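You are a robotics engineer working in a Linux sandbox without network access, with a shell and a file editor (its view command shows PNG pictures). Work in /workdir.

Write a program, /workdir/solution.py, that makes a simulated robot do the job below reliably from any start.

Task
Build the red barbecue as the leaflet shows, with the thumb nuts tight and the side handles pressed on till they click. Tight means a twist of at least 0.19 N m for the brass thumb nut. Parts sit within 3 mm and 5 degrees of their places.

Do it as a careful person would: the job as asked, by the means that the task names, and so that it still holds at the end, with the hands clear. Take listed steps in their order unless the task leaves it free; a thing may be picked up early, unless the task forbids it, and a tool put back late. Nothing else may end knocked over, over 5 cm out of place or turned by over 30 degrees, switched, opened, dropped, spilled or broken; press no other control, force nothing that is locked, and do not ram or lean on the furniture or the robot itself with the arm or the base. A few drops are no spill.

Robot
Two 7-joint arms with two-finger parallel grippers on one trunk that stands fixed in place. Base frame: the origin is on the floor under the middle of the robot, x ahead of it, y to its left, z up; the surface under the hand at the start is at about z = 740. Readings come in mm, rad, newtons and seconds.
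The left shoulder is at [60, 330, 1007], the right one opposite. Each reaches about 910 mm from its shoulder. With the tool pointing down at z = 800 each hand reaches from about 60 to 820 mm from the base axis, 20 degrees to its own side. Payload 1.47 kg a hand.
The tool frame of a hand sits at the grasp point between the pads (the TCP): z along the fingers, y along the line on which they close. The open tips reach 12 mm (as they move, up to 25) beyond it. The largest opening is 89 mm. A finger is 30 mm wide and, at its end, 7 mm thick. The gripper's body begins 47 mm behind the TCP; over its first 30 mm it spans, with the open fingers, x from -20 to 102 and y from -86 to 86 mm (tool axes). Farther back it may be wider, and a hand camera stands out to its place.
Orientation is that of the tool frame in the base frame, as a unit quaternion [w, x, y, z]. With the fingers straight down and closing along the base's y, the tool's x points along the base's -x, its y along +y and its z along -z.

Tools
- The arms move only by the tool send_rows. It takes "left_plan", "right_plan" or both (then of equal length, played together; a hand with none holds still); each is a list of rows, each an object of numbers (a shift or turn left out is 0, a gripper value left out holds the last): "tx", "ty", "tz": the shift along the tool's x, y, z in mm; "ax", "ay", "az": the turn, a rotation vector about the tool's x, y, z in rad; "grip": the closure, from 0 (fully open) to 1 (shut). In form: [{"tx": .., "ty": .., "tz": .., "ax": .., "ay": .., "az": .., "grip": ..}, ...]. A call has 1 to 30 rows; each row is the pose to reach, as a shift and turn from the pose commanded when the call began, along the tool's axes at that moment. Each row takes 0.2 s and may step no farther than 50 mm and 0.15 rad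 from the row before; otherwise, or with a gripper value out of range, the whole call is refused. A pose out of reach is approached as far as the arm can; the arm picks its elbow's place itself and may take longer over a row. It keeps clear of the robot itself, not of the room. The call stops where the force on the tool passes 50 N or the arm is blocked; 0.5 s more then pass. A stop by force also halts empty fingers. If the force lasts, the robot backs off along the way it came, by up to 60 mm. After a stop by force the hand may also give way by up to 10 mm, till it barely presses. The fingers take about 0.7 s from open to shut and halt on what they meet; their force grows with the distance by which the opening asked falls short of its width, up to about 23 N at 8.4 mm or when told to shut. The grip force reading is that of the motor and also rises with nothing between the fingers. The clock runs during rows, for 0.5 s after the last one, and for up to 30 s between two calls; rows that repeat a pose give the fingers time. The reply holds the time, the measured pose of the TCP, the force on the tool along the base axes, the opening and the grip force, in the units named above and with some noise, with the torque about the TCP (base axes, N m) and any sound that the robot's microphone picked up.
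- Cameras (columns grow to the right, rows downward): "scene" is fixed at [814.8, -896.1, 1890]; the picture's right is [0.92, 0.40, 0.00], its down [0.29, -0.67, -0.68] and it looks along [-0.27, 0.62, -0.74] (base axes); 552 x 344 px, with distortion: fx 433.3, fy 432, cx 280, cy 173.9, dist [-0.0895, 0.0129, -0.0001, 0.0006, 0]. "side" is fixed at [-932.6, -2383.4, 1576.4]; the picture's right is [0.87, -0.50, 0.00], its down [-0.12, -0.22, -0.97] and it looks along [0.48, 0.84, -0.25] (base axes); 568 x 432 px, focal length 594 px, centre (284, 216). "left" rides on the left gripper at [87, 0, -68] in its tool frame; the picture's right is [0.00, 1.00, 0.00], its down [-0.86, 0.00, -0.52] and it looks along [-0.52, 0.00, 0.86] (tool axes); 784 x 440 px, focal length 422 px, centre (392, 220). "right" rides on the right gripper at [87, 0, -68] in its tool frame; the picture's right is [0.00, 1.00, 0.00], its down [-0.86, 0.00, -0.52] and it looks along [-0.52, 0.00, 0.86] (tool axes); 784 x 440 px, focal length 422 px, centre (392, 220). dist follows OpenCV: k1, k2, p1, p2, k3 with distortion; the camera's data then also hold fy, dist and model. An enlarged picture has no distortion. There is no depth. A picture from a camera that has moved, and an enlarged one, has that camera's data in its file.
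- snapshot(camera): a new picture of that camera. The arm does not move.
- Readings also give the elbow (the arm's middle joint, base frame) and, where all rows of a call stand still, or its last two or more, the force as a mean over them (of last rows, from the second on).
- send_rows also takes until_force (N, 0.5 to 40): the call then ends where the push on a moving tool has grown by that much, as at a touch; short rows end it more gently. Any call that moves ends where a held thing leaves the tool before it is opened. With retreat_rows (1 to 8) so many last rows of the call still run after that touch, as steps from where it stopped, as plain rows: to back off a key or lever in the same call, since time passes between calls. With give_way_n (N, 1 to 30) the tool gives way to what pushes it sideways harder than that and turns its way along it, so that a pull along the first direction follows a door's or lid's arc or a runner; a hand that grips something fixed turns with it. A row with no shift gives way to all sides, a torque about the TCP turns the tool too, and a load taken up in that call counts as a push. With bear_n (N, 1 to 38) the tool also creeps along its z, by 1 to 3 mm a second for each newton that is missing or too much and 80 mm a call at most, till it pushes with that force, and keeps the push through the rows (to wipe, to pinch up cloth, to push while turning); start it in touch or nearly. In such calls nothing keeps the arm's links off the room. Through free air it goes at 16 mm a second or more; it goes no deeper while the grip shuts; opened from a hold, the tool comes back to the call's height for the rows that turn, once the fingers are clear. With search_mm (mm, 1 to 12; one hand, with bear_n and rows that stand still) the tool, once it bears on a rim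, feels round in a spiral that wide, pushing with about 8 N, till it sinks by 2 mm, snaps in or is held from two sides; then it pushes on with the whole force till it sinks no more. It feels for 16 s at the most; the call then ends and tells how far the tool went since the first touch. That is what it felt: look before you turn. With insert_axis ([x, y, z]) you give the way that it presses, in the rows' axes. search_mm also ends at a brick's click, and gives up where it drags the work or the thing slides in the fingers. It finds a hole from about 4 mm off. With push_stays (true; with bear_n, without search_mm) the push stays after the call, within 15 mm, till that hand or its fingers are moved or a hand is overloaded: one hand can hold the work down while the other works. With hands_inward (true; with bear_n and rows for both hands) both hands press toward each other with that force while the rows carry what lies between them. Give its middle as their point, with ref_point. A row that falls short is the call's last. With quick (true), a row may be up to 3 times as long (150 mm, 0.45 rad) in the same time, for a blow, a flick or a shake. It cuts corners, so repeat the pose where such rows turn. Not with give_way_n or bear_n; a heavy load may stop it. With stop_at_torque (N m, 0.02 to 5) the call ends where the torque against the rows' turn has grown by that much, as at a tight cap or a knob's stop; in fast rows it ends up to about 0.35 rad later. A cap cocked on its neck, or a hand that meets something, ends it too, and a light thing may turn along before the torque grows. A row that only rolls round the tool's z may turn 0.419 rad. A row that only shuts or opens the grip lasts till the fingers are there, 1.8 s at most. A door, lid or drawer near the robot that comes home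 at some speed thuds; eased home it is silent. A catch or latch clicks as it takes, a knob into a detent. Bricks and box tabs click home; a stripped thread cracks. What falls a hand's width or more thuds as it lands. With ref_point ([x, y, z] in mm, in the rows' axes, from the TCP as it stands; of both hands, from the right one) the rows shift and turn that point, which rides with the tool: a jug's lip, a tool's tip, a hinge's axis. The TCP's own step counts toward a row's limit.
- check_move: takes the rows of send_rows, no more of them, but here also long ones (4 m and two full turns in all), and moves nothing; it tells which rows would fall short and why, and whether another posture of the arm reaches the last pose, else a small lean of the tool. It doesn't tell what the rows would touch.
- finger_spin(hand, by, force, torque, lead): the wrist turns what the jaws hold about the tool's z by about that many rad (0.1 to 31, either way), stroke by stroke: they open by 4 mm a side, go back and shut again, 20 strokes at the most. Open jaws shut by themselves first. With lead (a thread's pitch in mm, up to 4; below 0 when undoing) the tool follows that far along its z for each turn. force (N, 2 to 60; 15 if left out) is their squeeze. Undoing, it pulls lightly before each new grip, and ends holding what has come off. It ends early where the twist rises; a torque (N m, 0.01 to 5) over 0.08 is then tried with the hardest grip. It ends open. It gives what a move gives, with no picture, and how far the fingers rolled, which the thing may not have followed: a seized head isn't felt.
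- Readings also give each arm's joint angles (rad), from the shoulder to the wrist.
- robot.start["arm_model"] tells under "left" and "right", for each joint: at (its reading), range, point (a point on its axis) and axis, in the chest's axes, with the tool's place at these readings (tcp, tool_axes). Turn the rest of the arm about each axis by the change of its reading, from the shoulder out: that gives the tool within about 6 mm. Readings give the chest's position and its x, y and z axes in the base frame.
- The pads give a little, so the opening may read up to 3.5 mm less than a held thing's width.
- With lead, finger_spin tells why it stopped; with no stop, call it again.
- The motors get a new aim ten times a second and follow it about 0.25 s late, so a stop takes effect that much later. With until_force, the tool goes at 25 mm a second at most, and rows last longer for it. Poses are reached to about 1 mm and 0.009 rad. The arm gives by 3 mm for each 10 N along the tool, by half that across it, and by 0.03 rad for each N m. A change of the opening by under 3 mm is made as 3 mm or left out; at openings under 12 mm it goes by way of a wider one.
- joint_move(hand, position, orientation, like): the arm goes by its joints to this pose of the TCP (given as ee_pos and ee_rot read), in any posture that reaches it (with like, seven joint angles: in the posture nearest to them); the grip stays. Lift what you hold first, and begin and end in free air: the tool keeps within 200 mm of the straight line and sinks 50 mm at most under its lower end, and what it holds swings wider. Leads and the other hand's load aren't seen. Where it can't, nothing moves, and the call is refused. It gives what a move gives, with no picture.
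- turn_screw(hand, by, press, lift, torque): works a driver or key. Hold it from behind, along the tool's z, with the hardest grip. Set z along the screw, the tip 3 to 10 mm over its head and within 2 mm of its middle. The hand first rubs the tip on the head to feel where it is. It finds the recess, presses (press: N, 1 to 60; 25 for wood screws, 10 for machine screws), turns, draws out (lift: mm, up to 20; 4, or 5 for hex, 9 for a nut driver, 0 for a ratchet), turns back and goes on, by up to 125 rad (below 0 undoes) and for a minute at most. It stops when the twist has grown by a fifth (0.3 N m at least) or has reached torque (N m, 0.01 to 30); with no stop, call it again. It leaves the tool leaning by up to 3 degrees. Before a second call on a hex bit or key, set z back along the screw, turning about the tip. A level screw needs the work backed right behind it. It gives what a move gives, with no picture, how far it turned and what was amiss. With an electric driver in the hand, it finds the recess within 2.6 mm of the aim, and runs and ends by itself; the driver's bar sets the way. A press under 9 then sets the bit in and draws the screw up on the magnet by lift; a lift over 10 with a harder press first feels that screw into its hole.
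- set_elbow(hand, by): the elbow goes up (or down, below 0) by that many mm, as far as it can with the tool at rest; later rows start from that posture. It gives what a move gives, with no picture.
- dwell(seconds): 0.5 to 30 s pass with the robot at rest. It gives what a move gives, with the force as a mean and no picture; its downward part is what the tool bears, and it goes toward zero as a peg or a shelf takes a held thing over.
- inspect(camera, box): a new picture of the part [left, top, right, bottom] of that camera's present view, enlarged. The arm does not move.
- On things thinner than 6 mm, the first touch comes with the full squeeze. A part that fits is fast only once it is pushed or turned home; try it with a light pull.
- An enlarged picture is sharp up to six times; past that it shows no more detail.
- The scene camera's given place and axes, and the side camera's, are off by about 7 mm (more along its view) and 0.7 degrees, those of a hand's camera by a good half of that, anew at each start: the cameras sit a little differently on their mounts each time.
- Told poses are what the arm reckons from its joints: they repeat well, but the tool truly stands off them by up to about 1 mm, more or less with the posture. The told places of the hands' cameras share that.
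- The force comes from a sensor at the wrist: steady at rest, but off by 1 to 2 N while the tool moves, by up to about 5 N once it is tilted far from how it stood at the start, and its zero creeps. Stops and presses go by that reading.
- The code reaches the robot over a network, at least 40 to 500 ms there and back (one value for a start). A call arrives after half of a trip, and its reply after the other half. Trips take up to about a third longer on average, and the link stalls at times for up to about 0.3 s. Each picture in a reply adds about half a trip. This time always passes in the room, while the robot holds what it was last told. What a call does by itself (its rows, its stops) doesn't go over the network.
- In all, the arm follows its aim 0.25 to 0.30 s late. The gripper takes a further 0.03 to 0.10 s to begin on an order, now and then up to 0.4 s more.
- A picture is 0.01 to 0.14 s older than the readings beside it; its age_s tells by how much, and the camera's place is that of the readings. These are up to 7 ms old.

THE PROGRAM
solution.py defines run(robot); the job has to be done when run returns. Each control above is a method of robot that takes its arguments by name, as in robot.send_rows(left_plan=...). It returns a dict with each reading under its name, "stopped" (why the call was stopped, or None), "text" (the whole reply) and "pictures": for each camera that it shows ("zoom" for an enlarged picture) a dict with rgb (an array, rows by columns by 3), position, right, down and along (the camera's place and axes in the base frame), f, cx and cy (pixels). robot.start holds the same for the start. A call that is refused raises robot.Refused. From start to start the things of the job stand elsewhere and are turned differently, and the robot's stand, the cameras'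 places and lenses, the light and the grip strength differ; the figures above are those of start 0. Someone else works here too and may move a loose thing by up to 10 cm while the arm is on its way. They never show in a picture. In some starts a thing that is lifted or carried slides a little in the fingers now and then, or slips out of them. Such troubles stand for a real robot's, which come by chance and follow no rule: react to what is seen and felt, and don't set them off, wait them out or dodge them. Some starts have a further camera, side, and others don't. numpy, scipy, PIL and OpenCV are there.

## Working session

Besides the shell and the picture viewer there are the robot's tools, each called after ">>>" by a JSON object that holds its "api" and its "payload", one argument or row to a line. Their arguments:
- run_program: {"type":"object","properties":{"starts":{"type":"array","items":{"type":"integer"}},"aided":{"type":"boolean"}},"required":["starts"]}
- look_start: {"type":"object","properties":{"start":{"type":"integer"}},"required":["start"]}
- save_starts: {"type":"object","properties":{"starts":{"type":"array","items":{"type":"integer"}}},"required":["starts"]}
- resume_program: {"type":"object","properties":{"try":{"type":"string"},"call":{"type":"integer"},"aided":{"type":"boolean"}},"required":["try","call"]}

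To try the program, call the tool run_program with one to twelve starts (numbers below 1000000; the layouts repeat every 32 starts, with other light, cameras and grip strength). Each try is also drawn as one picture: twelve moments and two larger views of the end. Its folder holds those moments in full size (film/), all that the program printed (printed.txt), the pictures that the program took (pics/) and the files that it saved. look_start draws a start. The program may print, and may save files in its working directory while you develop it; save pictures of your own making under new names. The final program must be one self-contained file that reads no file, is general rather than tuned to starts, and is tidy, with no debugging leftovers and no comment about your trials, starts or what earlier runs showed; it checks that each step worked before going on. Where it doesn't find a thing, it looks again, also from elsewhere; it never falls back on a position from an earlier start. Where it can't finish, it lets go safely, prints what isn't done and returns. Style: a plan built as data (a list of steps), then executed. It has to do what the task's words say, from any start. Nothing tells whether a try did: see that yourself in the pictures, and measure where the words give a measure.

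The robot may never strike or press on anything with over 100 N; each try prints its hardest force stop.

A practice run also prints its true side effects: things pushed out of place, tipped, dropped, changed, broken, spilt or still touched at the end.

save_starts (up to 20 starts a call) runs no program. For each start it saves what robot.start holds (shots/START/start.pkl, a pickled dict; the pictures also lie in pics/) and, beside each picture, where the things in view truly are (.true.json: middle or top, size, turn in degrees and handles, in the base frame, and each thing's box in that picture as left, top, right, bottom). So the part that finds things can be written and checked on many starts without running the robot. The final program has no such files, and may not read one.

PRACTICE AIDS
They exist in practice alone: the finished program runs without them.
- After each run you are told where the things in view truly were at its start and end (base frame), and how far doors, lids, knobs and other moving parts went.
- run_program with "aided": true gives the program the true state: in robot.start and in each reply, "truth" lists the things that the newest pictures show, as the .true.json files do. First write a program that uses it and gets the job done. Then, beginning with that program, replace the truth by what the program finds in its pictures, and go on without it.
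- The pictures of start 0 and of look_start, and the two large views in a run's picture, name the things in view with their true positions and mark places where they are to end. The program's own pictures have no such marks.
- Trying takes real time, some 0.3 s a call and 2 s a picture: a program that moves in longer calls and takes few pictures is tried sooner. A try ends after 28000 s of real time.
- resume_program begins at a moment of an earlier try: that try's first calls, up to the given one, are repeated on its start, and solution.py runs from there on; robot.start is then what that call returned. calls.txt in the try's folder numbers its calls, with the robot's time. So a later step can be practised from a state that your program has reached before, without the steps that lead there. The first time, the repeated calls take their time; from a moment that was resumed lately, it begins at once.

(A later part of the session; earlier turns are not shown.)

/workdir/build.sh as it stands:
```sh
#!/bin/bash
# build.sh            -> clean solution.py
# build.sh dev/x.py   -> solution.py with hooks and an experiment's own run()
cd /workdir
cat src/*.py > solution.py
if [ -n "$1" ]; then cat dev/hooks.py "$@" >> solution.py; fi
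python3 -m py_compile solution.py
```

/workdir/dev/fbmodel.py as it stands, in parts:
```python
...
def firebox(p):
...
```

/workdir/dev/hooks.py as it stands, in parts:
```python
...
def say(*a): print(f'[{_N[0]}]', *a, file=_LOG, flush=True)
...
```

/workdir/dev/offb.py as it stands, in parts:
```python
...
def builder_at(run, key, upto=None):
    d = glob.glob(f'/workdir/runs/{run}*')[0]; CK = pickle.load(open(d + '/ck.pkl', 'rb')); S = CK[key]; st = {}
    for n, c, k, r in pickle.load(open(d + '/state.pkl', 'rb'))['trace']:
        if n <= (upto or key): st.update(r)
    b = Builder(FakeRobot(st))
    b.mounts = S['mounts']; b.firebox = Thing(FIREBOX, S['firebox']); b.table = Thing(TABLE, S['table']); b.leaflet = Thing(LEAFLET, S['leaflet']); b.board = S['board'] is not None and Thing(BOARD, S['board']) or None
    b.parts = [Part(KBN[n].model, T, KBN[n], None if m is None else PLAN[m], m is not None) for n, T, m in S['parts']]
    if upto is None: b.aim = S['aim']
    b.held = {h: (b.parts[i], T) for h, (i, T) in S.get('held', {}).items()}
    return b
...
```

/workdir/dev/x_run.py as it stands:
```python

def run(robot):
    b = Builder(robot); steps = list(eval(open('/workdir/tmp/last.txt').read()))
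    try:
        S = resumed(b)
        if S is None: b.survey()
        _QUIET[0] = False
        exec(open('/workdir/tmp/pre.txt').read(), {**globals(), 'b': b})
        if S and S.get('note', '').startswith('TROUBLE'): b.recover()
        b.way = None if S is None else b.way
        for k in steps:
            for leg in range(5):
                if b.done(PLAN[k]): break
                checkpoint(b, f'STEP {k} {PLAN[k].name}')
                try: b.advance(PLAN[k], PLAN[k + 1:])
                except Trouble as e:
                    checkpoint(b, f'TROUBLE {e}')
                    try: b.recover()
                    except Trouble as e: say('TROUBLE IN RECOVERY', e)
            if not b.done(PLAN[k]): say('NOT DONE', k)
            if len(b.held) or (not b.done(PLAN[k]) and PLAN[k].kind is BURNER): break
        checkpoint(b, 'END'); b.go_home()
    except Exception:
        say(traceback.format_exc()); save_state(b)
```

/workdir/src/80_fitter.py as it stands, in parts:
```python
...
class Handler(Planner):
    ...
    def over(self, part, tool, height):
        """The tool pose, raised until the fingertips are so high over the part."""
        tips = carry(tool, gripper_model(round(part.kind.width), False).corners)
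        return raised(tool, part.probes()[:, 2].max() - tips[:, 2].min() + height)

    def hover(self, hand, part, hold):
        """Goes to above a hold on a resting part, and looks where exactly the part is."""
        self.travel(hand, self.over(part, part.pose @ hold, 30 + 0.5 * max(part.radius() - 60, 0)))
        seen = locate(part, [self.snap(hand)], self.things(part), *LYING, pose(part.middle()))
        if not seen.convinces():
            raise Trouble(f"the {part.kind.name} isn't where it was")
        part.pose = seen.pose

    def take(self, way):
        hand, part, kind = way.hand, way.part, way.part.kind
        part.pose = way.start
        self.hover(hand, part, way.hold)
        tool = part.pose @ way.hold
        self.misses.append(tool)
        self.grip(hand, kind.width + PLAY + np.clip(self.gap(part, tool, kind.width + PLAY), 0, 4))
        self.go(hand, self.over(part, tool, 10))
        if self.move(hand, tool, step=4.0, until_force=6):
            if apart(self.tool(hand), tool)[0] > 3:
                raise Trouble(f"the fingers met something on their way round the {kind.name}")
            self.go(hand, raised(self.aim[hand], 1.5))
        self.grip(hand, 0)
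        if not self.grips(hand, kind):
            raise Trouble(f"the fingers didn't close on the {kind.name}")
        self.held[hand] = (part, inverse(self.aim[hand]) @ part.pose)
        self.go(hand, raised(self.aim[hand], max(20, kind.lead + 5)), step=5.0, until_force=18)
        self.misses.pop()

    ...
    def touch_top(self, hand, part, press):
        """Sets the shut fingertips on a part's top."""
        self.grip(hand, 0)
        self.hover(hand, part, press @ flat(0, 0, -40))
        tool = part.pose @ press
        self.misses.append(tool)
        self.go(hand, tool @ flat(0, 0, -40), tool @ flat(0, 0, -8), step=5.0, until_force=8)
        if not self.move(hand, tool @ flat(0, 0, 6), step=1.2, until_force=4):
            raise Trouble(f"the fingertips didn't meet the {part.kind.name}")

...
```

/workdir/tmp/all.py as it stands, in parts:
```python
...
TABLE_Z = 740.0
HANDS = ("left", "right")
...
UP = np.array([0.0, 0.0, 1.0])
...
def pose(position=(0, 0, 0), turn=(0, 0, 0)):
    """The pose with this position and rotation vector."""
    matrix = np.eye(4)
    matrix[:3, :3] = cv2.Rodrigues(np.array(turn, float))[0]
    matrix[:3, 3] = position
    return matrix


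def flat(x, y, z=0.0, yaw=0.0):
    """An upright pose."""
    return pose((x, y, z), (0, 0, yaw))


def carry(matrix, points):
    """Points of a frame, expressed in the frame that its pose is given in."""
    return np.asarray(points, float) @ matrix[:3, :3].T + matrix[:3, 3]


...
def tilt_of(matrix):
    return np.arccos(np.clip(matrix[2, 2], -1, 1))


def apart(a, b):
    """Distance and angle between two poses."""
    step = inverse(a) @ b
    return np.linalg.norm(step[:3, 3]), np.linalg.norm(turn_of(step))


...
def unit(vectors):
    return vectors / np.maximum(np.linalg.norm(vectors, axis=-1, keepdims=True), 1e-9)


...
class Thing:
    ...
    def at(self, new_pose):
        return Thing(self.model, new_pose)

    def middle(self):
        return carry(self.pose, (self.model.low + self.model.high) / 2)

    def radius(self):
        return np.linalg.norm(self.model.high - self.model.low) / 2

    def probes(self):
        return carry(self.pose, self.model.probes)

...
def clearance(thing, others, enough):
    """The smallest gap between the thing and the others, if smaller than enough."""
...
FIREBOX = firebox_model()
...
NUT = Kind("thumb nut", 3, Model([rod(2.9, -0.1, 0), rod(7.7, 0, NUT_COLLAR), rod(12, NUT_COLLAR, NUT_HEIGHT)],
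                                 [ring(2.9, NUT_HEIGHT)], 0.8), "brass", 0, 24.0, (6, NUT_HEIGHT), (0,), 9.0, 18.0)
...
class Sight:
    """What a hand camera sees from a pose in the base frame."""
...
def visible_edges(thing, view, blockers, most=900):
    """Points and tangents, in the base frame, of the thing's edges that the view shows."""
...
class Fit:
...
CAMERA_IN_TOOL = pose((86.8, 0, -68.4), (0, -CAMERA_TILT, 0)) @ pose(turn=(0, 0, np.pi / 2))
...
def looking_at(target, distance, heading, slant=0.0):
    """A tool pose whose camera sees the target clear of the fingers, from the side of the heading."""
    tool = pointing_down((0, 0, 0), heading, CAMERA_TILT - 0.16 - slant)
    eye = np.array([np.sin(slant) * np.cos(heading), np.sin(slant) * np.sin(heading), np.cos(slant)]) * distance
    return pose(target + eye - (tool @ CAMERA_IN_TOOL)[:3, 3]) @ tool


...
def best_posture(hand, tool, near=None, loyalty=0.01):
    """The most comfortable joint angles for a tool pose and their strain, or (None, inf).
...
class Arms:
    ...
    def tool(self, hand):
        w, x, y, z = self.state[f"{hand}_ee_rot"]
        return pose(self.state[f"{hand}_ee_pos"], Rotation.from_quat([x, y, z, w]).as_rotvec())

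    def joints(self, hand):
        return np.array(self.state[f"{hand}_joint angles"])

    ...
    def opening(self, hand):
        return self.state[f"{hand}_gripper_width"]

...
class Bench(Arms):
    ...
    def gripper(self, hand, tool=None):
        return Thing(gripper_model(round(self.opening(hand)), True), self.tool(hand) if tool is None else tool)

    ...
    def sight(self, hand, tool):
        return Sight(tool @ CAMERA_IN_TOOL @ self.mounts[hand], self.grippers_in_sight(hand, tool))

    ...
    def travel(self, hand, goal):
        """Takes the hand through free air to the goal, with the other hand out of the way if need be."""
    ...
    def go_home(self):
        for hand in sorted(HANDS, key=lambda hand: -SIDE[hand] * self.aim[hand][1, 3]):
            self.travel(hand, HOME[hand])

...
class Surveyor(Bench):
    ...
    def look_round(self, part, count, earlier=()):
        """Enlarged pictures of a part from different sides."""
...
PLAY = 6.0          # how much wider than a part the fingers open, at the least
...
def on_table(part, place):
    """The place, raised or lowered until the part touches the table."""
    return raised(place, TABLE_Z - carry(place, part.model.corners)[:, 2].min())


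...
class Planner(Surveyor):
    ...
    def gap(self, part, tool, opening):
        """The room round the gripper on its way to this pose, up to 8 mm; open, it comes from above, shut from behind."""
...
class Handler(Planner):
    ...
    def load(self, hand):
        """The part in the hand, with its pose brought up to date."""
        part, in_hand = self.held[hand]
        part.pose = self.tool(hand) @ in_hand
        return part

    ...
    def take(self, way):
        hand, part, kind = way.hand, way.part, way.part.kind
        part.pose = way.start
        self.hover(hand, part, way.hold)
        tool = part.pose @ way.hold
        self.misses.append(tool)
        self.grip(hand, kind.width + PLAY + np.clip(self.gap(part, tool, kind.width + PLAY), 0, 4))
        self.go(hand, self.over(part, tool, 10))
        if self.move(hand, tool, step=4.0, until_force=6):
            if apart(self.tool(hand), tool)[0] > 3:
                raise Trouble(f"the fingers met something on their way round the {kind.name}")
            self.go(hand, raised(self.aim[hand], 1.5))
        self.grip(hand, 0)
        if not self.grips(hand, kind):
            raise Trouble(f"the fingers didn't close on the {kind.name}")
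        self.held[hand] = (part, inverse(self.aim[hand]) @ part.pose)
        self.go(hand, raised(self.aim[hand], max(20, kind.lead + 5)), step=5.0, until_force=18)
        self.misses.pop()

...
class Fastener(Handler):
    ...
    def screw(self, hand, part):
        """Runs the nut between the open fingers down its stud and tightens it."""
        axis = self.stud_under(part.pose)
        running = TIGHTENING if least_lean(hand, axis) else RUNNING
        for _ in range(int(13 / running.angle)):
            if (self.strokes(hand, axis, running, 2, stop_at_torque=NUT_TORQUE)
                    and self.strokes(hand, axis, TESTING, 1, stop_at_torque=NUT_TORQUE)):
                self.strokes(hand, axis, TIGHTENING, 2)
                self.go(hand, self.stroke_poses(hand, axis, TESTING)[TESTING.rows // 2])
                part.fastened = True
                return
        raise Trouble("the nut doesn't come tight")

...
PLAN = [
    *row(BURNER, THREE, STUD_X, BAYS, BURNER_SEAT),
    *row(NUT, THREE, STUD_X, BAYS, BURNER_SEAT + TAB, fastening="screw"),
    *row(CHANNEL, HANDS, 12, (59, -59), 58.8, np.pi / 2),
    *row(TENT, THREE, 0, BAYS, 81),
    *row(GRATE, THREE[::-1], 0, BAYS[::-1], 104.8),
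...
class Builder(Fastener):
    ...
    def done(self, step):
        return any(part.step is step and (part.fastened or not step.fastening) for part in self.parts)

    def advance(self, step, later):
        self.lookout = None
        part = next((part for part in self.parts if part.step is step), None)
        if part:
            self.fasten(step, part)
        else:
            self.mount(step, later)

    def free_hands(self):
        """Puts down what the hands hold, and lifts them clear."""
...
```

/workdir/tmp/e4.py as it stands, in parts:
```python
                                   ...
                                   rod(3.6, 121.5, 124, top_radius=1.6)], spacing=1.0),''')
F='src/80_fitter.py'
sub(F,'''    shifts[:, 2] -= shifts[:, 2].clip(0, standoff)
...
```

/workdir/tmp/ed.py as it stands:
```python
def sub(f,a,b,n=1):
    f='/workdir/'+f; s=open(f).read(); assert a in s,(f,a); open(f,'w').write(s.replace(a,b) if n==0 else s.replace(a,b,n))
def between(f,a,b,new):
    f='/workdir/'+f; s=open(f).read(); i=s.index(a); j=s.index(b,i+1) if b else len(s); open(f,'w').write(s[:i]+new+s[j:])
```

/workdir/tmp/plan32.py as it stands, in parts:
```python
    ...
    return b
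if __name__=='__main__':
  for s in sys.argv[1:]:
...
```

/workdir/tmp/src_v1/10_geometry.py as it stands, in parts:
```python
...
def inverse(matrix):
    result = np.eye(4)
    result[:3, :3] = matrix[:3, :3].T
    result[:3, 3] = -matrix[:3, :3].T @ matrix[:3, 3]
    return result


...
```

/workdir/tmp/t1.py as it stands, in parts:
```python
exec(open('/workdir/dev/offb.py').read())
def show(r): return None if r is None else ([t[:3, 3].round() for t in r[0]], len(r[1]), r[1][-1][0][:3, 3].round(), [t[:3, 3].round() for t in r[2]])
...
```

```bash
cd /workdir; cat > dev/sim.py <<'EOF'
"""kinematic dry run of the plan from a checkpoint, with perfect perception: sim.py RUN[:KEY] ..."""
exec(open('/workdir/dev/offb.py').read())
LOG = []
def locate(thing, views, blockers, spread, bounds, frame):
    counts = [len(visible_edges(thing, v, blockers)[0]) for v in views]
    full = len(visible_edges(thing, Sight(looking_at(thing.middle(), 600, 0) @ CAMERA_IN_TOOL), [])[0])
    if sum(counts) < 0.25 * full and thing.model is not FIREBOX: LOG.append(f'POOR SIGHT {counts}/{full}')
    return Fit(thing.pose, 1.0, 1.0) if sum(counts) > 5 else Fit(thing.pose)
def fit(thing, *a): return Fit(thing.pose, 1.0, 1.0)
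class Sim(Builder):
    clock = 0
    def put(self, hand, tool, joints):
        x, y, z, w = Rotation.from_matrix(tool[:3, :3]).as_quat(); self.aim[hand] = tool
        self.state.update({f'{hand}_ee_pos': tool[:3, 3], f'{hand}_ee_rot': [w, x, y, z], f'{hand}_joint angles': joints})
    def call(self, control, **k):
        for hand in HANDS:
            if hand + '_plan' in k: self.grip(hand, 88.7 * (1 - k[hand + '_plan'][-1]['grip']))
    def grip(self, hand, opening):
        w = self.way
        if opening == 0 and w and not w.dragged and w.hand == hand and apart(w.part.pose @ w.hold, self.aim[hand])[0] < 5: opening = w.part.kind.width
        self.state[f'{hand}_gripper_width'] = opening
    def touches(self, hand, tool):
        if tool[2, 3] >= self.aim[hand][2, 3] - 1e-6: return hand in self.held and self.way.part.kind is NUT and self.threaded
        if hand in self.held:
            part, T = self.held[hand]; at = part.at(tool @ T)
            return at.probes()[:, 2].min() < TABLE_Z or (np.linalg.norm((at.pose - self.way.end)[:2, 3]) < 3 and at.pose[2, 3] < self.way.end[2, 3])
        return self.opening(hand) < 1 and clearance(self.gripper(hand, tool), [self.way.part], 1) < -0.3
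    threaded = False
    def start_thread(self, hand): self.threaded = True; r = super().start_thread(hand); self.threaded = False; return r
    def send(self, hand, poses, openings=(), **options):
        self.clock += 0.2 * len(poses) + 0.8
        for p in poses:
            j = best_posture(hand, p, self.joints(hand), 1.0)[0]
            if j is None: LOG.append(f'unreach {hand} {p[:3, 3].round()}'); j = self.joints(hand)
            if np.abs(j - self.joints(hand)).max() > 1.0: LOG.append(f'jump {hand} {p[:3, 3].round()}')
            if 'until_force' in options and self.touches(hand, p): return 'touch'
            self.put(hand, p, j)
        if len(openings): self.state[f'{hand}_gripper_width'] = openings[-1]
        if 'bear_n' in options: self.heard += 'snap'
        return 'torque' if 'stop_at_torque' in options else None
    def swing(self, hand, tool, joints): self.put(hand, tool, joints); self.clock += 3.5
    def snap(self, hand, zoom_on=None): return self.sight(hand, self.tool(hand))
    def inspect_nut(self, part): self.look_round(part, 2)
    def put_down(self, hand, place):
        part = self.held[hand][0]; super().put_down(hand, place); t = tilt_of(part.pose)
        if t > 0.02:
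            axis = unit(np.cross(UP, part.pose[:3, 2])); goal = 0 if t < 0.8 else 1.75
            part.pose[:3, :3] = pose(turn=axis * (goal - t))[:3, :3] @ part.pose[:3, :3]; part.pose = on_table(part, part.pose)
    def choose_way(self, step, later):
        w, direct = super().choose_way(step, later)
        LOG.append(f"{'' if direct and w.cost < 3 else '*'}{w.hand[0]}{w.cost:.1f}/{np.arcsin((w.start @ w.hold)[2, 0]):.1f}" + (f' drag {(w.end - w.start)[:2, 3].round()}' if w.dragged else '' if direct else f' via {w.end[:3, 3].round()}'))
        return w, direct
    def post_lookout(self, way):
        super().post_lookout(way)
        if not self.lookout: LOG.append('NO LOOKOUT')
    def follow(self, hand, goal):
        r = super().follow(hand, goal)
        if not r and self.lookout and goal is self.lookout[0]: LOG.append('LOOKOUT BLOCKED')
        return r
def simulate(name, steps=range(20), edit=None):
    run, *key = name.split(':'); d = glob.glob(f'/workdir/runs/{run}*')[0]
    key = int(key[0]) if key else min(pickle.load(open(d + '/ck.pkl', 'rb')))
    b = builder_at(run, key); b.__class__ = Sim; t0 = time.time(); out = []
    if edit: edit(b)
    for k in steps:
        LOG.clear()
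        for leg in range(6):
            if b.done(PLAN[k]): break
            try: b.advance(PLAN[k], PLAN[k + 1:])
            except Trouble as e:
                LOG.append(f'TROUBLE {e}')
                try: b.free_hands()
                except Trouble as e: LOG.append(f'IN RECOVERY {e}'); b.held.clear()
                if sum('TROUBLE' in l for l in LOG) > 1: break
        if not b.done(PLAN[k]):
            LOG.append('NOT DONE'); loose = [p for p in b.parts if p.kind is PLAN[k].kind and not p.step]
            if loose: p = loose[0]; LOG.append(str(carry(inverse(b.firebox.pose), p.middle()).round())); p.pose = b.firebox.pose @ PLAN[k].seat; p.step = PLAN[k]; p.fastened = True
        if len(LOG) > 1 + (PLAN[k].kind is NUT) or any(l[0] == '*' for l in LOG): out.append(f'{k}: ' + ' '.join(dict.fromkeys(LOG)))
    try: b.go_home()
    except Trouble as e: out.append(f'HOME {e}')
    print(run, '%.0fs' % (time.time() - t0), 'clock %.0f' % b.clock, '\n    '.join([''] + out), flush=True); return b
if __name__ == '__main__':
    for name in sys.argv[1:]: simulate(name)
EOF
(python3 dev/sim.py 032_start130 032_start131 > tmp/s1.txt 2>&1 & python3 dev/sim.py 032_start133 032_start135 > tmp/s2.txt 2>&1; wait); cat tmp/s1.txt tmp/s2.txt | cut -c1-260
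```

```text
032_start130 56s clock 868 
    5: *r3.7/0.0 via [ 371. -196.  740.] r0.4/0.0
    10: *r1.2/0.7 drag [-105.    0.] r0.3/0.0
    11: l0.2/-0.1 jump left [359. 467. 776.]
    12: l0.2/-0.1 jump left [344. 632. 874.]
    16: r0.3/0.0 jump right [405. -65. 883.]
    19: l0.8/-0.4 jump left [273. 127. 793.]
032_start131 52s clock 860 
    4: *r2.3/-0.2 via [ 394. -174.  740.] l0.6/0.0
    15: *l0.9/0.5 drag [-87. -23.] l1.3/0.0
    17: r1.8/0.9 jump right [ 442. -130.  884.]
032_start133 33s clock 874 
    5: *r3.1/0.0 via [226.   3. 740.] r0.3/-0.0
    12: l0.0/0.0 jump left [352. 533. 785.]
032_start135 29s clock 859 
    10: *r0.6/0.2 drag [-45.   0.] r0.1/-0.0
    12: l0.0/-0.0 jump left [353. 580. 815.]
```

```bash
cd /workdir/tmp; cat > e2.py <<'EOF'
from ed import *
sub('src/80_fitter.py', '''        self.hover(hand, part, way.hold)
        tool = part.pose @ way.hold
        self.misses.append(tool)
        self.grip(hand, kind.width + PLAY + np.clip(self.gap(part, tool, kind.width + PLAY), 0, 4))
''', '''        self.hover(hand, part, way.hold, kind.width + PLAY + 4)
        tool = part.pose @ way.hold
        self.misses.append(tool)
        if self.gap(part, tool, kind.width + PLAY + 4) < 1:
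            self.grip(hand, kind.width + PLAY)
''')
sub('src/80_fitter.py', '''    def hover(self, hand, part, hold):
        """Goes to above a hold on a resting part, and looks where exactly the part is."""
        self.travel(hand, self.over(part, part.pose @ hold, 30 + 0.5 * max(part.radius() - 60, 0)))
''', '''    def hover(self, hand, part, hold, opening):
        """Goes to above a hold on a resting part, and looks where exactly the part is."""
        self.grip(hand, opening)
        self.travel(hand, self.over(part, part.pose @ hold, 30 + 0.5 * max(part.radius() - 60, 0)))
''')
sub('src/80_fitter.py', '''        self.grip(hand, 0)
        self.hover(hand, part, press @ flat(0, 0, -40))
''', '''        self.hover(hand, part, press @ flat(0, 0, -40), 0)
''')
sub('src/80_fitter.py', 'tool @ flat(0, 0, 6), step=1.2, until_force=4)', 'tool @ flat(0, 0, 12), step=1.2, until_force=4)')
sub('dev/sim.py', "            if np.abs(j - self.joints(hand)).max() > 1.0: LOG.append(f'jump {hand} {p[:3, 3].round()}')\n", '')
EOF
python3 e2.py; cd ..; echo "[]" > tmp/last.txt; cat > tmp/pre.txt <<'EOF'
for p in [p for p in b.parts if p.kind is NUT]:
    try: b.inspect_nut(p)
    except Trouble as e: say('TROUBLE', e)
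EOF
./build.sh dev/x_run.py; python3 dev/sim.py 032_start135 | cut -c1-200
```

```text
032_start135 35s clock 861 
    10: *r0.6/0.2 drag [-45.   0.] r0.1/-0.0
```

>>> {"api": "run_program", "payload": {
  "starts": [164,168,169,170,171,172,173,174,175,176,177,178]
}}

```text
start 164: the program ran to its end; ended at 155 s after 66 calls; force stops 0; side effects: none; picture: runs/033_start164/film.png
truly, at the start (base frame, mm): red firebox middle [554.0, 65.0, 796.0], turned -90.0 degrees; short burner tube middle [419.0, -212.0, 749.0], turned -95.0 degrees; short heat tent middle [579.0, -345.0, 750.0], turned -1.0 degrees; narrow iron grate middle [428.0, 378.0, 746.0], turned -90.0 degrees; short burner tube middle [391.0, -266.0, 749.0], turned -92.0 degrees; short heat tent middle [689.0, -369.0, 750.0], turned 12.0 degrees; narrow iron grate middle [397.0, 530.0, 746.0], turned -80.0 degrees; short burner tube middle [410.0, -326.0, 749.0], turned -98.0 degrees; short heat tent middle [863.0, -361.0, 750.0], turned -175.0 degrees; narrow iron grate middle [644.0, 470.0, 746.0], turned 3.0 degrees; flame channel middle [373.0, 201.0, 747.0], turned -90.0 degrees; rack post middle [491.0, -404.0, 806.0], turned -87.0 degrees; flame channel middle [279.0, -168.0, 747.0], turned 86.0 degrees; rack post middle [494.0, -454.0, 806.0], turned -87.0 degrees; warming rack middle [310.0, 104.0, 748.0], turned -89.0 degrees; grease cup middle [760.0, -189.0, 761.0], turned -85.0 degrees
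truly, at the end (base frame, mm): red firebox middle [554.0, 65.0, 796.0], turned -90.0 degrees; short burner tube middle [419.0, -212.0, 749.0], turned -95.0 degrees; short heat tent middle [579.0, -345.0, 750.0], turned -1.0 degrees; narrow iron grate middle [428.0, 378.0, 746.0], turned -90.0 degrees; short burner tube middle [391.0, -266.0, 749.0], turned -92.0 degrees; short heat tent middle [689.0, -369.0, 750.0], turned 12.0 degrees; narrow iron grate middle [397.0, 530.0, 746.0], turned -80.0 degrees; short burner tube middle [410.0, -326.0, 749.0], turned -98.0 degrees; short heat tent middle [863.0, -361.0, 750.0], turned -175.0 degrees; narrow iron grate middle [644.0, 470.0, 746.0], turned 3.0 degrees; flame channel middle [373.0, 201.0, 747.0], turned -90.0 degrees; rack post middle [491.0, -404.0, 806.0], turned -87.0 degrees; flame channel middle [279.0, -168.0, 747.0], turned 86.0 degrees; rack post middle [494.0, -454.0, 806.0], turned -87.0 degrees; warming rack middle [310.0, 104.0, 748.0], turned -89.0 degrees; grease cup middle [760.0, -189.0, 761.0], turned -85.0 degrees

start 168: the program ran to its end; ended at 149 s after 57 calls; force stops 0; side effects: none; picture: runs/033_start168/film.png
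truly, at the start (base frame, mm): red firebox middle [566.0, -35.0, 796.0], turned -96.0 degrees; short burner tube middle [373.0, -315.0, 749.0], turned -93.0 degrees; short heat tent middle [578.0, -434.0, 750.0], turned -3.0 degrees; narrow iron grate middle [416.0, 313.0, 746.0], turned -94.0 degrees; short burner tube middle [382.0, -380.0, 749.0], turned -93.0 degrees; short heat tent middle [671.0, -432.0, 750.0], turned -5.0 degrees; narrow iron grate middle [379.0, 476.0, 746.0], turned -90.0 degrees; short burner tube middle [369.0, -444.0, 749.0], turned -90.0 degrees; short heat tent middle [836.0, -496.0, 750.0], turned 128.0 degrees; narrow iron grate middle [629.0, 369.0, 746.0], turned 0.0 degrees; flame channel middle [325.0, 213.0, 747.0], turned 2.0 degrees; rack post middle [487.0, -507.0, 806.0], turned -83.0 degrees; flame channel middle [329.0, -264.0, 747.0], turned 0.0 degrees; rack post middle [493.0, -557.0, 806.0], turned -83.0 degrees; warming rack middle [326.0, -17.0, 748.0], turned -91.0 degrees; grease cup middle [854.0, -351.0, 761.0], turned -142.0 degrees
truly, at the end (base frame, mm): red firebox middle [566.0, -35.0, 796.0], turned -96.0 degrees; short burner tube middle [373.0, -315.0, 749.0], turned -93.0 degrees; short heat tent middle [578.0, -434.0, 750.0], turned -3.0 degrees; narrow iron grate middle [416.0, 313.0, 746.0], turned -94.0 degrees; short burner tube middle [382.0, -380.0, 749.0], turned -93.0 degrees; short heat tent middle [671.0, -432.0, 750.0], turned -5.0 degrees; narrow iron grate middle [379.0, 476.0, 746.0], turned -90.0 degrees; short burner tube middle [369.0, -444.0, 749.0], turned -90.0 degrees; short heat tent middle [836.0, -496.0, 750.0], turned 128.0 degrees; narrow iron grate middle [629.0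, 369.0, 746.0], turned 0.0 degrees; flame channel middle [325.0, 213.0, 747.0], turned 2.0 degrees; rack post middle [487.0, -507.0, 806.0], turned -83.0 degrees; flame channel middle [329.0, -264.0, 747.0], turned 0.0 degrees; rack post middle [493.0, -557.0, 806.0], turned -83.0 degrees; warming rack middle [326.0, -17.0, 748.0], turned -91.0 degrees; grease cup middle [854.0, -351.0, 761.0], turned -142.0 degrees

start 169: the program ran to its end; ended at 126 s after 57 calls; force stops 0; side effects: none; picture: runs/033_start169/film.png
truly, at the start (base frame, mm): red firebox middle [578.0, 107.0, 796.0], turned -96.0 degrees; short burner tube middle [499.0, -170.0, 749.0], turned 91.0 degrees; short heat tent middle [579.0, -311.0, 750.0], turned 1.0 degrees; narrow iron grate middle [393.0, 445.0, 746.0], turned -97.0 degrees; short burner tube middle [404.0, -232.0, 749.0], turned -95.0 degrees; short heat tent middle [671.0, -338.0, 750.0], turned 1.0 degrees; narrow iron grate middle [415.0, 628.0, 746.0], turned -94.0 degrees; short burner tube middle [425.0, -292.0, 749.0], turned -87.0 degrees; short heat tent middle [784.0, -350.0, 750.0], turned 159.0 degrees; narrow iron grate middle [810.0, 513.0, 746.0], turned -103.0 degrees; flame channel middle [376.0, 283.0, 747.0], turned 79.0 degrees; rack post middle [498.0, -366.0, 806.0], turned -93.0 degrees; flame channel middle [375.0, 6.0, 747.0], turned 99.0 degrees; rack post middle [495.0, -416.0, 806.0], turned -93.0 degrees; warming rack middle [309.0, 124.0, 748.0], turned -90.0 degrees; grease cup middle [844.0, -147.0, 761.0], turned 144.0 degrees
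truly, at the end (base frame, mm): red firebox middle [578.0, 107.0, 796.0], turned -96.0 degrees; short burner tube middle [499.0, -170.0, 749.0], turned 91.0 degrees; short heat tent middle [579.0, -311.0, 750.0], turned 1.0 degrees; narrow iron grate middle [393.0, 445.0, 746.0], turned -97.0 degrees; short burner tube middle [404.0, -232.0, 749.0], turned -95.0 degrees; short heat tent middle [671.0, -338.0, 750.0], turned 1.0 degrees; narrow iron grate middle [415.0, 628.0, 746.0], turned -94.0 degrees; short burner tube middle [425.0, -292.0, 749.0], turned -87.0 degrees; short heat tent middle [784.0, -350.0, 750.0], turned 159.0 degrees; narrow iron grate middle [810.0, 513.0, 746.0], turned -103.0 degrees; flame channel middle [376.0, 283.0, 747.0], turned 79.0 degrees; rack post middle [498.0, -366.0, 806.0], turned -93.0 degrees; flame channel middle [375.0, 6.0, 747.0], turned 99.0 degrees; rack post middle [495.0, -416.0, 806.0], turned -93.0 degrees; warming rack middle [309.0, 124.0, 748.0], turned -90.0 degrees; grease cup middle [844.0, -147.0, 761.0], turned 144.0 degrees

start 170: the program ran to its end; ended at 135 s after 64 calls; force stops 0; side effects: none; picture: runs/033_start170/film.png
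truly, at the start (base frame, mm): red firebox middle [514.0, 176.0, 796.0], turned -95.0 degrees; short burner tube middle [388.0, -110.0, 749.0], turned -98.0 degrees; short heat tent middle [530.0, -290.0, 750.0], turned 5.0 degrees; narrow iron grate middle [377.0, 517.0, 746.0], turned -94.0 degrees; short burner tube middle [357.0, -181.0, 749.0], turned -95.0 degrees; short heat tent middle [615.0, -261.0, 750.0], turned 0.0 degrees; narrow iron grate middle [330.0, 686.0, 746.0], turned -93.0 degrees; short burner tube middle [321.0, -242.0, 749.0], turned -85.0 degrees; short heat tent middle [783.0, -307.0, 750.0], turned -79.0 degrees; narrow iron grate middle [583.0, 590.0, 746.0], turned 2.0 degrees; flame channel middle [272.0, 422.0, 747.0], turned 9.0 degrees; rack post middle [439.0, -307.0, 806.0], turned -90.0 degrees; flame channel middle [201.0, -156.0, 747.0], turned 104.0 degrees; rack post middle [439.0, -357.0, 806.0], turned -90.0 degrees; warming rack middle [262.0, 171.0, 748.0], turned -82.0 degrees; grease cup middle [715.0, -152.0, 761.0], turned 48.0 degrees
truly, at the end (base frame, mm): red firebox middle [514.0, 176.0, 796.0], turned -95.0 degrees; short burner tube middle [388.0, -110.0, 749.0], turned -98.0 degrees; short heat tent middle [530.0, -290.0, 750.0], turned 5.0 degrees; narrow iron grate middle [377.0, 517.0, 746.0], turned -94.0 degrees; short burner tube middle [357.0, -181.0, 749.0], turned -95.0 degrees; short heat tent middle [615.0, -261.0, 750.0], turned 0.0 degrees; narrow iron grate middle [330.0, 686.0, 746.0], turned -93.0 degrees; short burner tube middle [321.0, -242.0, 749.0], turned -85.0 degrees; short heat tent middle [783.0, -307.0, 750.0], turned -79.0 degrees; narrow iron grate middle [583.0, 590.0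, 746.0], turned 2.0 degrees; flame channel middle [272.0, 422.0, 747.0], turned 9.0 degrees; rack post middle [439.0, -307.0, 806.0], turned -90.0 degrees; flame channel middle [201.0, -156.0, 747.0], turned 104.0 degrees; rack post middle [439.0, -357.0, 806.0], turned -90.0 degrees; warming rack middle [262.0, 171.0, 748.0], turned -82.0 degrees; grease cup middle [715.0, -152.0, 761.0], turned 48.0 degrees

start 171: the program ran to its end; ended at 180 s after 72 calls; force stops 0; side effects: none; picture: runs/033_start171/film.png
truly, at the start (base frame, mm): red firebox middle [510.0, 47.0, 796.0], turned -89.0 degrees; short burner tube middle [357.0, -222.0, 749.0], turned -94.0 degrees; short heat tent middle [539.0, -333.0, 750.0], turned 2.0 degrees; narrow iron grate middle [353.0, 398.0, 746.0], turned 79.0 degrees; short burner tube middle [367.0, -277.0, 749.0], turned -91.0 degrees; short heat tent middle [615.0, -361.0, 750.0], turned 0.0 degrees; narrow iron grate middle [361.0, 578.0, 746.0], turned 78.0 degrees; short burner tube middle [340.0, -336.0, 749.0], turned -89.0 degrees; short heat tent middle [780.0, -361.0, 750.0], turned -7.0 degrees; narrow iron grate middle [575.0, 466.0, 746.0], turned 2.0 degrees; flame channel middle [261.0, 296.0, 747.0], turned 180.0 degrees; rack post middle [426.0, -413.0, 806.0], turned -96.0 degrees; flame channel middle [259.0, -170.0, 747.0], turned 1.0 degrees; rack post middle [421.0, -463.0, 806.0], turned -96.0 degrees; warming rack middle [247.0, 60.0, 748.0], turned 100.0 degrees; grease cup middle [765.0, -187.0, 761.0], turned -15.0 degrees
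truly, at the end (base frame, mm): red firebox middle [510.0, 47.0, 796.0], turned -89.0 degrees; short burner tube middle [357.0, -222.0, 749.0], turned -94.0 degrees; short heat tent middle [539.0, -333.0, 750.0], turned 2.0 degrees; narrow iron grate middle [353.0, 398.0, 746.0], turned 79.0 degrees; short burner tube middle [367.0, -277.0, 749.0], turned -91.0 degrees; short heat tent middle [615.0, -361.0, 750.0], turned 0.0 degrees; narrow iron grate middle [361.0, 578.0, 746.0], turned 78.0 degrees; short burner tube middle [340.0, -336.0, 749.0], turned -89.0 degrees; short heat tent middle [780.0, -361.0, 750.0], turned -7.0 degrees; narrow iron grate middle [575.0, 466.0, 746.0], turned 2.0 degrees; flame channel middle [261.0, 296.0, 747.0], turned 180.0 degrees; rack post middle [426.0, -413.0, 806.0], turned -96.0 degrees; flame channel middle [259.0, -170.0, 747.0], turned 1.0 degrees; rack post middle [421.0, -463.0, 806.0], turned -96.0 degrees; warming rack middle [247.0, 60.0, 748.0], turned 100.0 degrees; grease cup middle [765.0, -187.0, 761.0], turned -15.0 degrees

start 172: the program did not end by itself; ended at 93 s after 43 calls; force stops 0; side effects: none; picture: runs/033_start172/film.png
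truly, at the start (base frame, mm): red firebox middle [547.0, 80.0, 796.0], turned -91.0 degrees; short burner tube middle [336.0, -217.0, 749.0], turned -82.0 degrees; short heat tent middle [524.0, -414.0, 750.0], turned 179.0 degrees; narrow iron grate middle [368.0, 409.0, 746.0], turned -93.0 degrees; short burner tube middle [346.0, -278.0, 749.0], turned -90.0 degrees; short heat tent middle [615.0, -361.0, 750.0], turned 0.0 degrees; narrow iron grate middle [339.0, 554.0, 746.0], turned -87.0 degrees; short burner tube middle [340.0, -336.0, 749.0], turned -89.0 degrees; short heat tent middle [756.0, -486.0, 750.0], turned -29.0 degrees; narrow iron grate middle [579.0, 469.0, 746.0], turned 0.0 degrees; flame channel middle [344.0, 270.0, 747.0], turned 94.0 degrees; rack post middle [439.0, -407.0, 806.0], turned -90.0 degrees; flame channel middle [260.0, -149.0, 747.0], turned 18.0 degrees; rack post middle [439.0, -457.0, 806.0], turned -90.0 degrees; warming rack middle [241.0, 112.0, 748.0], turned -91.0 degrees; grease cup middle [701.0, -269.0, 761.0], turned 108.0 degrees
truly, at the end (base frame, mm): red firebox middle [547.0, 80.0, 796.0], turned -91.0 degrees; short burner tube middle [336.0, -217.0, 749.0], turned -82.0 degrees; short heat tent middle [524.0, -414.0, 750.0], turned 179.0 degrees; narrow iron grate middle [368.0, 409.0, 746.0], turned -93.0 degrees; short burner tube middle [346.0, -278.0, 749.0], turned -90.0 degrees; short heat tent middle [615.0, -361.0, 750.0], turned 0.0 degrees; narrow iron grate middle [339.0, 554.0, 746.0], turned -87.0 degrees; short burner tube middle [340.0, -336.0, 749.0], turned -89.0 degrees; short heat tent middle [756.0, -486.0, 750.0], turned -29.0 degrees; narrow iron grate middle [579.0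, 469.0, 746.0], turned 0.0 degrees; flame channel middle [344.0, 270.0, 747.0], turned 94.0 degrees; rack post middle [439.0, -407.0, 806.0], turned -90.0 degrees; flame channel middle [260.0, -149.0, 747.0], turned 18.0 degrees; rack post middle [439.0, -457.0, 806.0], turned -90.0 degrees; warming rack middle [241.0, 112.0, 748.0], turned -91.0 degrees; grease cup middle [701.0, -269.0, 761.0], turned 108.0 degrees

start 173: the program ran to its end; ended at 125 s after 55 calls; force stops 0; side effects: none; picture: runs/033_start173/film.png
truly, at the start (base frame, mm): red firebox middle [525.0, 117.0, 796.0], turned -92.0 degrees; short burner tube middle [318.0, -166.0, 749.0], turned 81.0 degrees; short heat tent middle [529.0, -311.0, 750.0], turned 1.0 degrees; narrow iron grate middle [336.0, 465.0, 746.0], turned -89.0 degrees; short burner tube middle [340.0, -226.0, 749.0], turned -90.0 degrees; short heat tent middle [850.0, -275.0, 750.0], turned 8.0 degrees; narrow iron grate middle [359.0, 624.0, 746.0], turned -100.0 degrees; short burner tube middle [306.0, -279.0, 749.0], turned -94.0 degrees; short heat tent middle [635.0, -286.0, 750.0], turned -161.0 degrees; narrow iron grate middle [575.0, 498.0, 746.0], turned 4.0 degrees; flame channel middle [267.0, 363.0, 747.0], turned -3.0 degrees; rack post middle [446.0, -351.0, 806.0], turned -83.0 degrees; flame channel middle [308.0, -97.0, 747.0], turned -6.0 degrees; rack post middle [452.0, -401.0, 806.0], turned -83.0 degrees; warming rack middle [271.0, 137.0, 748.0], turned -90.0 degrees; grease cup middle [749.0, -201.0, 761.0], turned 92.0 degrees
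truly, at the end (base frame, mm): red firebox middle [525.0, 117.0, 796.0], turned -92.0 degrees; short burner tube middle [318.0, -166.0, 749.0], turned 81.0 degrees; short heat tent middle [529.0, -311.0, 750.0], turned 1.0 degrees; narrow iron grate middle [336.0, 465.0, 746.0], turned -89.0 degrees; short burner tube middle [340.0, -226.0, 749.0], turned -90.0 degrees; short heat tent middle [850.0, -275.0, 750.0], turned 8.0 degrees; narrow iron grate middle [359.0, 624.0, 746.0], turned -100.0 degrees; short burner tube middle [306.0, -279.0, 749.0], turned -94.0 degrees; short heat tent middle [635.0, -286.0, 750.0], turned -161.0 degrees; narrow iron grate middle [575.0, 498.0, 746.0], turned 4.0 degrees; flame channel middle [267.0, 363.0, 747.0], turned -3.0 degrees; rack post middle [446.0, -351.0, 806.0], turned -83.0 degrees; flame channel middle [308.0, -97.0, 747.0], turned -6.0 degrees; rack post middle [452.0, -401.0, 806.0], turned -83.0 degrees; warming rack middle [271.0, 137.0, 748.0], turned -90.0 degrees; grease cup middle [749.0, -201.0, 761.0], turned 92.0 degrees

start 174: the program ran to its end; ended at 132 s after 54 calls; force stops 0; side effects: none; picture: runs/033_start174/film.png
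truly, at the start (base frame, mm): red firebox middle [527.0, 193.0, 796.0], turned -90.0 degrees; short burner tube middle [398.0, -131.0, 749.0], turned -91.0 degrees; short heat tent middle [525.0, -319.0, 750.0], turned 176.0 degrees; narrow iron grate middle [375.0, 515.0, 746.0], turned -91.0 degrees; short burner tube middle [340.0, -176.0, 749.0], turned -90.0 degrees; short heat tent middle [616.0, -258.0, 750.0], turned 3.0 degrees; narrow iron grate middle [346.0, 672.0, 746.0], turned -104.0 degrees; short burner tube middle [348.0, -238.0, 749.0], turned -87.0 degrees; short heat tent middle [784.0, -248.0, 750.0], turned 39.0 degrees; narrow iron grate middle [593.0, 607.0, 746.0], turned 2.0 degrees; flame channel middle [265.0, 418.0, 747.0], turned 0.0 degrees; rack post middle [443.0, -328.0, 806.0], turned -96.0 degrees; flame channel middle [240.0, -95.0, 747.0], turned -102.0 degrees; rack post middle [437.0, -378.0, 806.0], turned -96.0 degrees; warming rack middle [252.0, 176.0, 748.0], turned -86.0 degrees; grease cup middle [742.0, -32.0, 761.0], turned -118.0 degrees
truly, at the end (base frame, mm): red firebox middle [527.0, 193.0, 796.0], turned -90.0 degrees; short burner tube middle [398.0, -131.0, 749.0], turned -91.0 degrees; short heat tent middle [525.0, -319.0, 750.0], turned 176.0 degrees; narrow iron grate middle [375.0, 515.0, 746.0], turned -91.0 degrees; short burner tube middle [340.0, -176.0, 749.0], turned -90.0 degrees; short heat tent middle [616.0, -258.0, 750.0], turned 3.0 degrees; narrow iron grate middle [346.0, 672.0, 746.0], turned -104.0 degrees; short burner tube middle [348.0, -238.0, 749.0], turned -87.0 degrees; short heat tent middle [784.0, -248.0, 750.0], turned 39.0 degrees; narrow iron grate middle [593.0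, 607.0, 746.0], turned 2.0 degrees; flame channel middle [265.0, 418.0, 747.0], turned 0.0 degrees; rack post middle [443.0, -328.0, 806.0], turned -96.0 degrees; flame channel middle [240.0, -95.0, 747.0], turned -102.0 degrees; rack post middle [437.0, -378.0, 806.0], turned -96.0 degrees; warming rack middle [252.0, 176.0, 748.0], turned -86.0 degrees; grease cup middle [742.0, -32.0, 761.0], turned -118.0 degrees

start 175: the program ran to its end; ended at 144 s after 58 calls; force stops 0; side effects: none; picture: runs/033_start175/film.png
truly, at the start (base frame, mm): red firebox middle [530.0, 78.0, 796.0], turned -87.0 degrees; short burner tube middle [314.0, -219.0, 749.0], turned -87.0 degrees; short heat tent middle [523.0, -340.0, 750.0], turned 0.0 degrees; narrow iron grate middle [362.0, 410.0, 746.0], turned -86.0 degrees; short burner tube middle [361.0, -283.0, 749.0], turned -94.0 degrees; short heat tent middle [615.0, -387.0, 750.0], turned 0.0 degrees; narrow iron grate middle [349.0, 549.0, 746.0], turned -91.0 degrees; short burner tube middle [340.0, -336.0, 749.0], turned -89.0 degrees; short heat tent middle [781.0, -445.0, 750.0], turned -104.0 degrees; narrow iron grate middle [578.0, 494.0, 746.0], turned -3.0 degrees; flame channel middle [276.0, 315.0, 747.0], turned 8.0 degrees; rack post middle [439.0, -407.0, 806.0], turned -90.0 degrees; flame channel middle [302.0, -158.0, 747.0], turned -4.0 degrees; rack post middle [439.0, -457.0, 806.0], turned -90.0 degrees; warming rack middle [300.0, 85.0, 748.0], turned -90.0 degrees; grease cup middle [780.0, -236.0, 761.0], turned -85.0 degrees
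truly, at the end (base frame, mm): red firebox middle [530.0, 78.0, 796.0], turned -87.0 degrees; short burner tube middle [314.0, -219.0, 749.0], turned -87.0 degrees; short heat tent middle [523.0, -340.0, 750.0], turned 0.0 degrees; narrow iron grate middle [362.0, 410.0, 746.0], turned -86.0 degrees; short burner tube middle [361.0, -283.0, 749.0], turned -94.0 degrees; short heat tent middle [615.0, -387.0, 750.0], turned 0.0 degrees; narrow iron grate middle [349.0, 549.0, 746.0], turned -91.0 degrees; short burner tube middle [340.0, -336.0, 749.0], turned -89.0 degrees; short heat tent middle [781.0, -445.0, 750.0], turned -104.0 degrees; narrow iron grate middle [578.0, 494.0, 746.0], turned -3.0 degrees; flame channel middle [276.0, 315.0, 747.0], turned 8.0 degrees; rack post middle [439.0, -407.0, 806.0], turned -90.0 degrees; flame channel middle [302.0, -158.0, 747.0], turned -4.0 degrees; rack post middle [439.0, -457.0, 806.0], turned -90.0 degrees; warming rack middle [300.0, 85.0, 748.0], turned -90.0 degrees; grease cup middle [780.0, -236.0, 761.0], turned -85.0 degrees

start 176: the program ran to its end; ended at 147 s after 57 calls; force stops 0; side effects: none; picture: runs/033_start176/film.png
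truly, at the start (base frame, mm): red firebox middle [535.0, 111.0, 796.0], turned -91.0 degrees; short burner tube middle [377.0, -169.0, 749.0], turned -91.0 degrees; short heat tent middle [525.0, -279.0, 750.0], turned 1.0 degrees; narrow iron grate middle [343.0, 449.0, 746.0], turned -90.0 degrees; short burner tube middle [327.0, -261.0, 749.0], turned -84.0 degrees; short heat tent middle [612.0, -283.0, 750.0], turned -6.0 degrees; narrow iron grate middle [377.0, 607.0, 746.0], turned -94.0 degrees; short burner tube middle [600.0, -459.0, 749.0], turned 93.0 degrees; short heat tent middle [785.0, -295.0, 750.0], turned -104.0 degrees; narrow iron grate middle [624.0, 517.0, 746.0], turned 5.0 degrees; flame channel middle [355.0, 266.0, 747.0], turned -92.0 degrees; rack post middle [431.0, -344.0, 806.0], turned -92.0 degrees; flame channel middle [351.0, 0.0, 747.0], turned 81.0 degrees; rack post middle [429.0, -394.0, 806.0], turned -92.0 degrees; warming rack middle [259.0, 124.0, 748.0], turned -90.0 degrees; grease cup middle [779.0, -163.0, 761.0], turned 55.0 degrees
truly, at the end (base frame, mm): red firebox middle [535.0, 111.0, 796.0], turned -91.0 degrees; short burner tube middle [377.0, -169.0, 749.0], turned -91.0 degrees; short heat tent middle [525.0, -279.0, 750.0], turned 1.0 degrees; narrow iron grate middle [343.0, 449.0, 746.0], turned -90.0 degrees; short burner tube middle [327.0, -261.0, 749.0], turned -84.0 degrees; short heat tent middle [612.0, -283.0, 750.0], turned -6.0 degrees; narrow iron grate middle [377.0, 607.0, 746.0], turned -94.0 degrees; short burner tube middle [600.0, -459.0, 749.0], turned 93.0 degrees; short heat tent middle [785.0, -295.0, 750.0], turned -104.0 degrees; narrow iron grate middle [624.0, 517.0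, 746.0], turned 5.0 degrees; flame channel middle [355.0, 266.0, 747.0], turned -92.0 degrees; rack post middle [431.0, -344.0, 806.0], turned -92.0 degrees; flame channel middle [351.0, 0.0, 747.0], turned 81.0 degrees; rack post middle [429.0, -394.0, 806.0], turned -92.0 degrees; warming rack middle [259.0, 124.0, 748.0], turned -90.0 degrees; grease cup middle [779.0, -163.0, 761.0], turned 55.0 degrees

start 177: the program did not end by itself; ended at 78 s after 40 calls; force stops 0; side effects: none; picture: runs/033_start177/film.png
truly, at the start (base frame, mm): red firebox middle [510.0, 144.0, 796.0], turned -88.0 degrees; short burner tube middle [547.0, -146.0, 749.0], turned -88.0 degrees; short heat tent middle [539.0, -298.0, 750.0], turned 2.0 degrees; narrow iron grate middle [353.0, 457.0, 746.0], turned -92.0 degrees; short burner tube middle [309.0, -144.0, 749.0], turned -81.0 degrees; short heat tent middle [622.0, -305.0, 750.0], turned 0.0 degrees; narrow iron grate middle [342.0, 642.0, 746.0], turned -91.0 degrees; short burner tube middle [379.0, -235.0, 749.0], turned -83.0 degrees; short heat tent middle [726.0, -412.0, 750.0], turned -11.0 degrees; narrow iron grate middle [579.0, 519.0, 746.0], turned 0.0 degrees; flame channel middle [277.0, 364.0, 747.0], turned -14.0 degrees; rack post middle [446.0, -368.0, 806.0], turned -94.0 degrees; flame channel middle [236.0, 157.0, 747.0], turned 87.0 degrees; rack post middle [443.0, -417.0, 806.0], turned -94.0 degrees; warming rack middle [300.0, 122.0, 748.0], turned 93.0 degrees; grease cup middle [835.0, -260.0, 761.0], turned 105.0 degrees
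truly, at the end (base frame, mm): red firebox middle [510.0, 144.0, 796.0], turned -88.0 degrees; short burner tube middle [547.0, -146.0, 749.0], turned -88.0 degrees; short heat tent middle [539.0, -298.0, 750.0], turned 2.0 degrees; narrow iron grate middle [353.0, 457.0, 746.0], turned -92.0 degrees; short burner tube middle [309.0, -144.0, 749.0], turned -81.0 degrees; short heat tent middle [622.0, -305.0, 750.0], turned 0.0 degrees; narrow iron grate middle [342.0, 642.0, 746.0], turned -91.0 degrees; short burner tube middle [379.0, -235.0, 749.0], turned -83.0 degrees; short heat tent middle [726.0, -412.0, 750.0], turned -11.0 degrees; narrow iron grate middle [579.0, 519.0, 746.0], turned 0.0 degrees; flame channel middle [277.0, 364.0, 747.0], turned -14.0 degrees; rack post middle [446.0, -368.0, 806.0], turned -94.0 degrees; flame channel middle [236.0, 157.0, 747.0], turned 87.0 degrees; rack post middle [443.0, -417.0, 806.0], turned -94.0 degrees; warming rack middle [300.0, 122.0, 748.0], turned 93.0 degrees; grease cup middle [835.0, -260.0, 761.0], turned 105.0 degrees

start 178: the program ran to its end; ended at 141 s after 64 calls; force stops 0; side effects: none; picture: runs/033_start178/film.png
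truly, at the start (base frame, mm): red firebox middle [580.0, 136.0, 796.0], turned -86.0 degrees; short burner tube middle [430.0, -161.0, 749.0], turned -91.0 degrees; short heat tent middle [570.0, -335.0, 750.0], turned 6.0 degrees; narrow iron grate middle [400.0, 458.0, 746.0], turned -92.0 degrees; short burner tube middle [373.0, -221.0, 749.0], turned -85.0 degrees; short heat tent middle [691.0, -299.0, 750.0], turned 1.0 degrees; narrow iron grate middle [397.0, 595.0, 746.0], turned -88.0 degrees; short burner tube middle [390.0, -286.0, 749.0], turned -89.0 degrees; short heat tent middle [811.0, -272.0, 750.0], turned 10.0 degrees; narrow iron grate middle [670.0, 517.0, 746.0], turned 0.0 degrees; flame channel middle [309.0, 355.0, 747.0], turned -16.0 degrees; rack post middle [471.0, -345.0, 806.0], turned -88.0 degrees; flame channel middle [375.0, 19.0, 747.0], turned -107.0 degrees; rack post middle [473.0, -395.0, 806.0], turned -88.0 degrees; warming rack middle [297.0, 118.0, 748.0], turned -88.0 degrees; grease cup middle [615.0, -170.0, 761.0], turned -86.0 degrees
truly, at the end (base frame, mm): red firebox middle [580.0, 136.0, 796.0], turned -86.0 degrees; short burner tube middle [430.0, -161.0, 749.0], turned -91.0 degrees; short heat tent middle [570.0, -335.0, 750.0], turned 6.0 degrees; narrow iron grate middle [400.0, 458.0, 746.0], turned -92.0 degrees; short burner tube middle [373.0, -221.0, 749.0], turned -85.0 degrees; short heat tent middle [691.0, -299.0, 750.0], turned 1.0 degrees; narrow iron grate middle [397.0, 595.0, 746.0], turned -88.0 degrees; short burner tube middle [390.0, -286.0, 749.0], turned -89.0 degrees; short heat tent middle [811.0, -272.0, 750.0], turned 10.0 degrees; narrow iron grate middle [670.0, 517.0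, 746.0], turned 0.0 degrees; flame channel middle [309.0, 355.0, 747.0], turned -16.0 degrees; rack post middle [471.0, -345.0, 806.0], turned -88.0 degrees; flame channel middle [375.0, 19.0, 747.0], turned -107.0 degrees; rack post middle [473.0, -395.0, 806.0], turned -88.0 degrees; warming rack middle [297.0, 118.0, 748.0], turned -88.0 degrees; grease cup middle [615.0, -170.0, 761.0], turned -86.0 degrees
```

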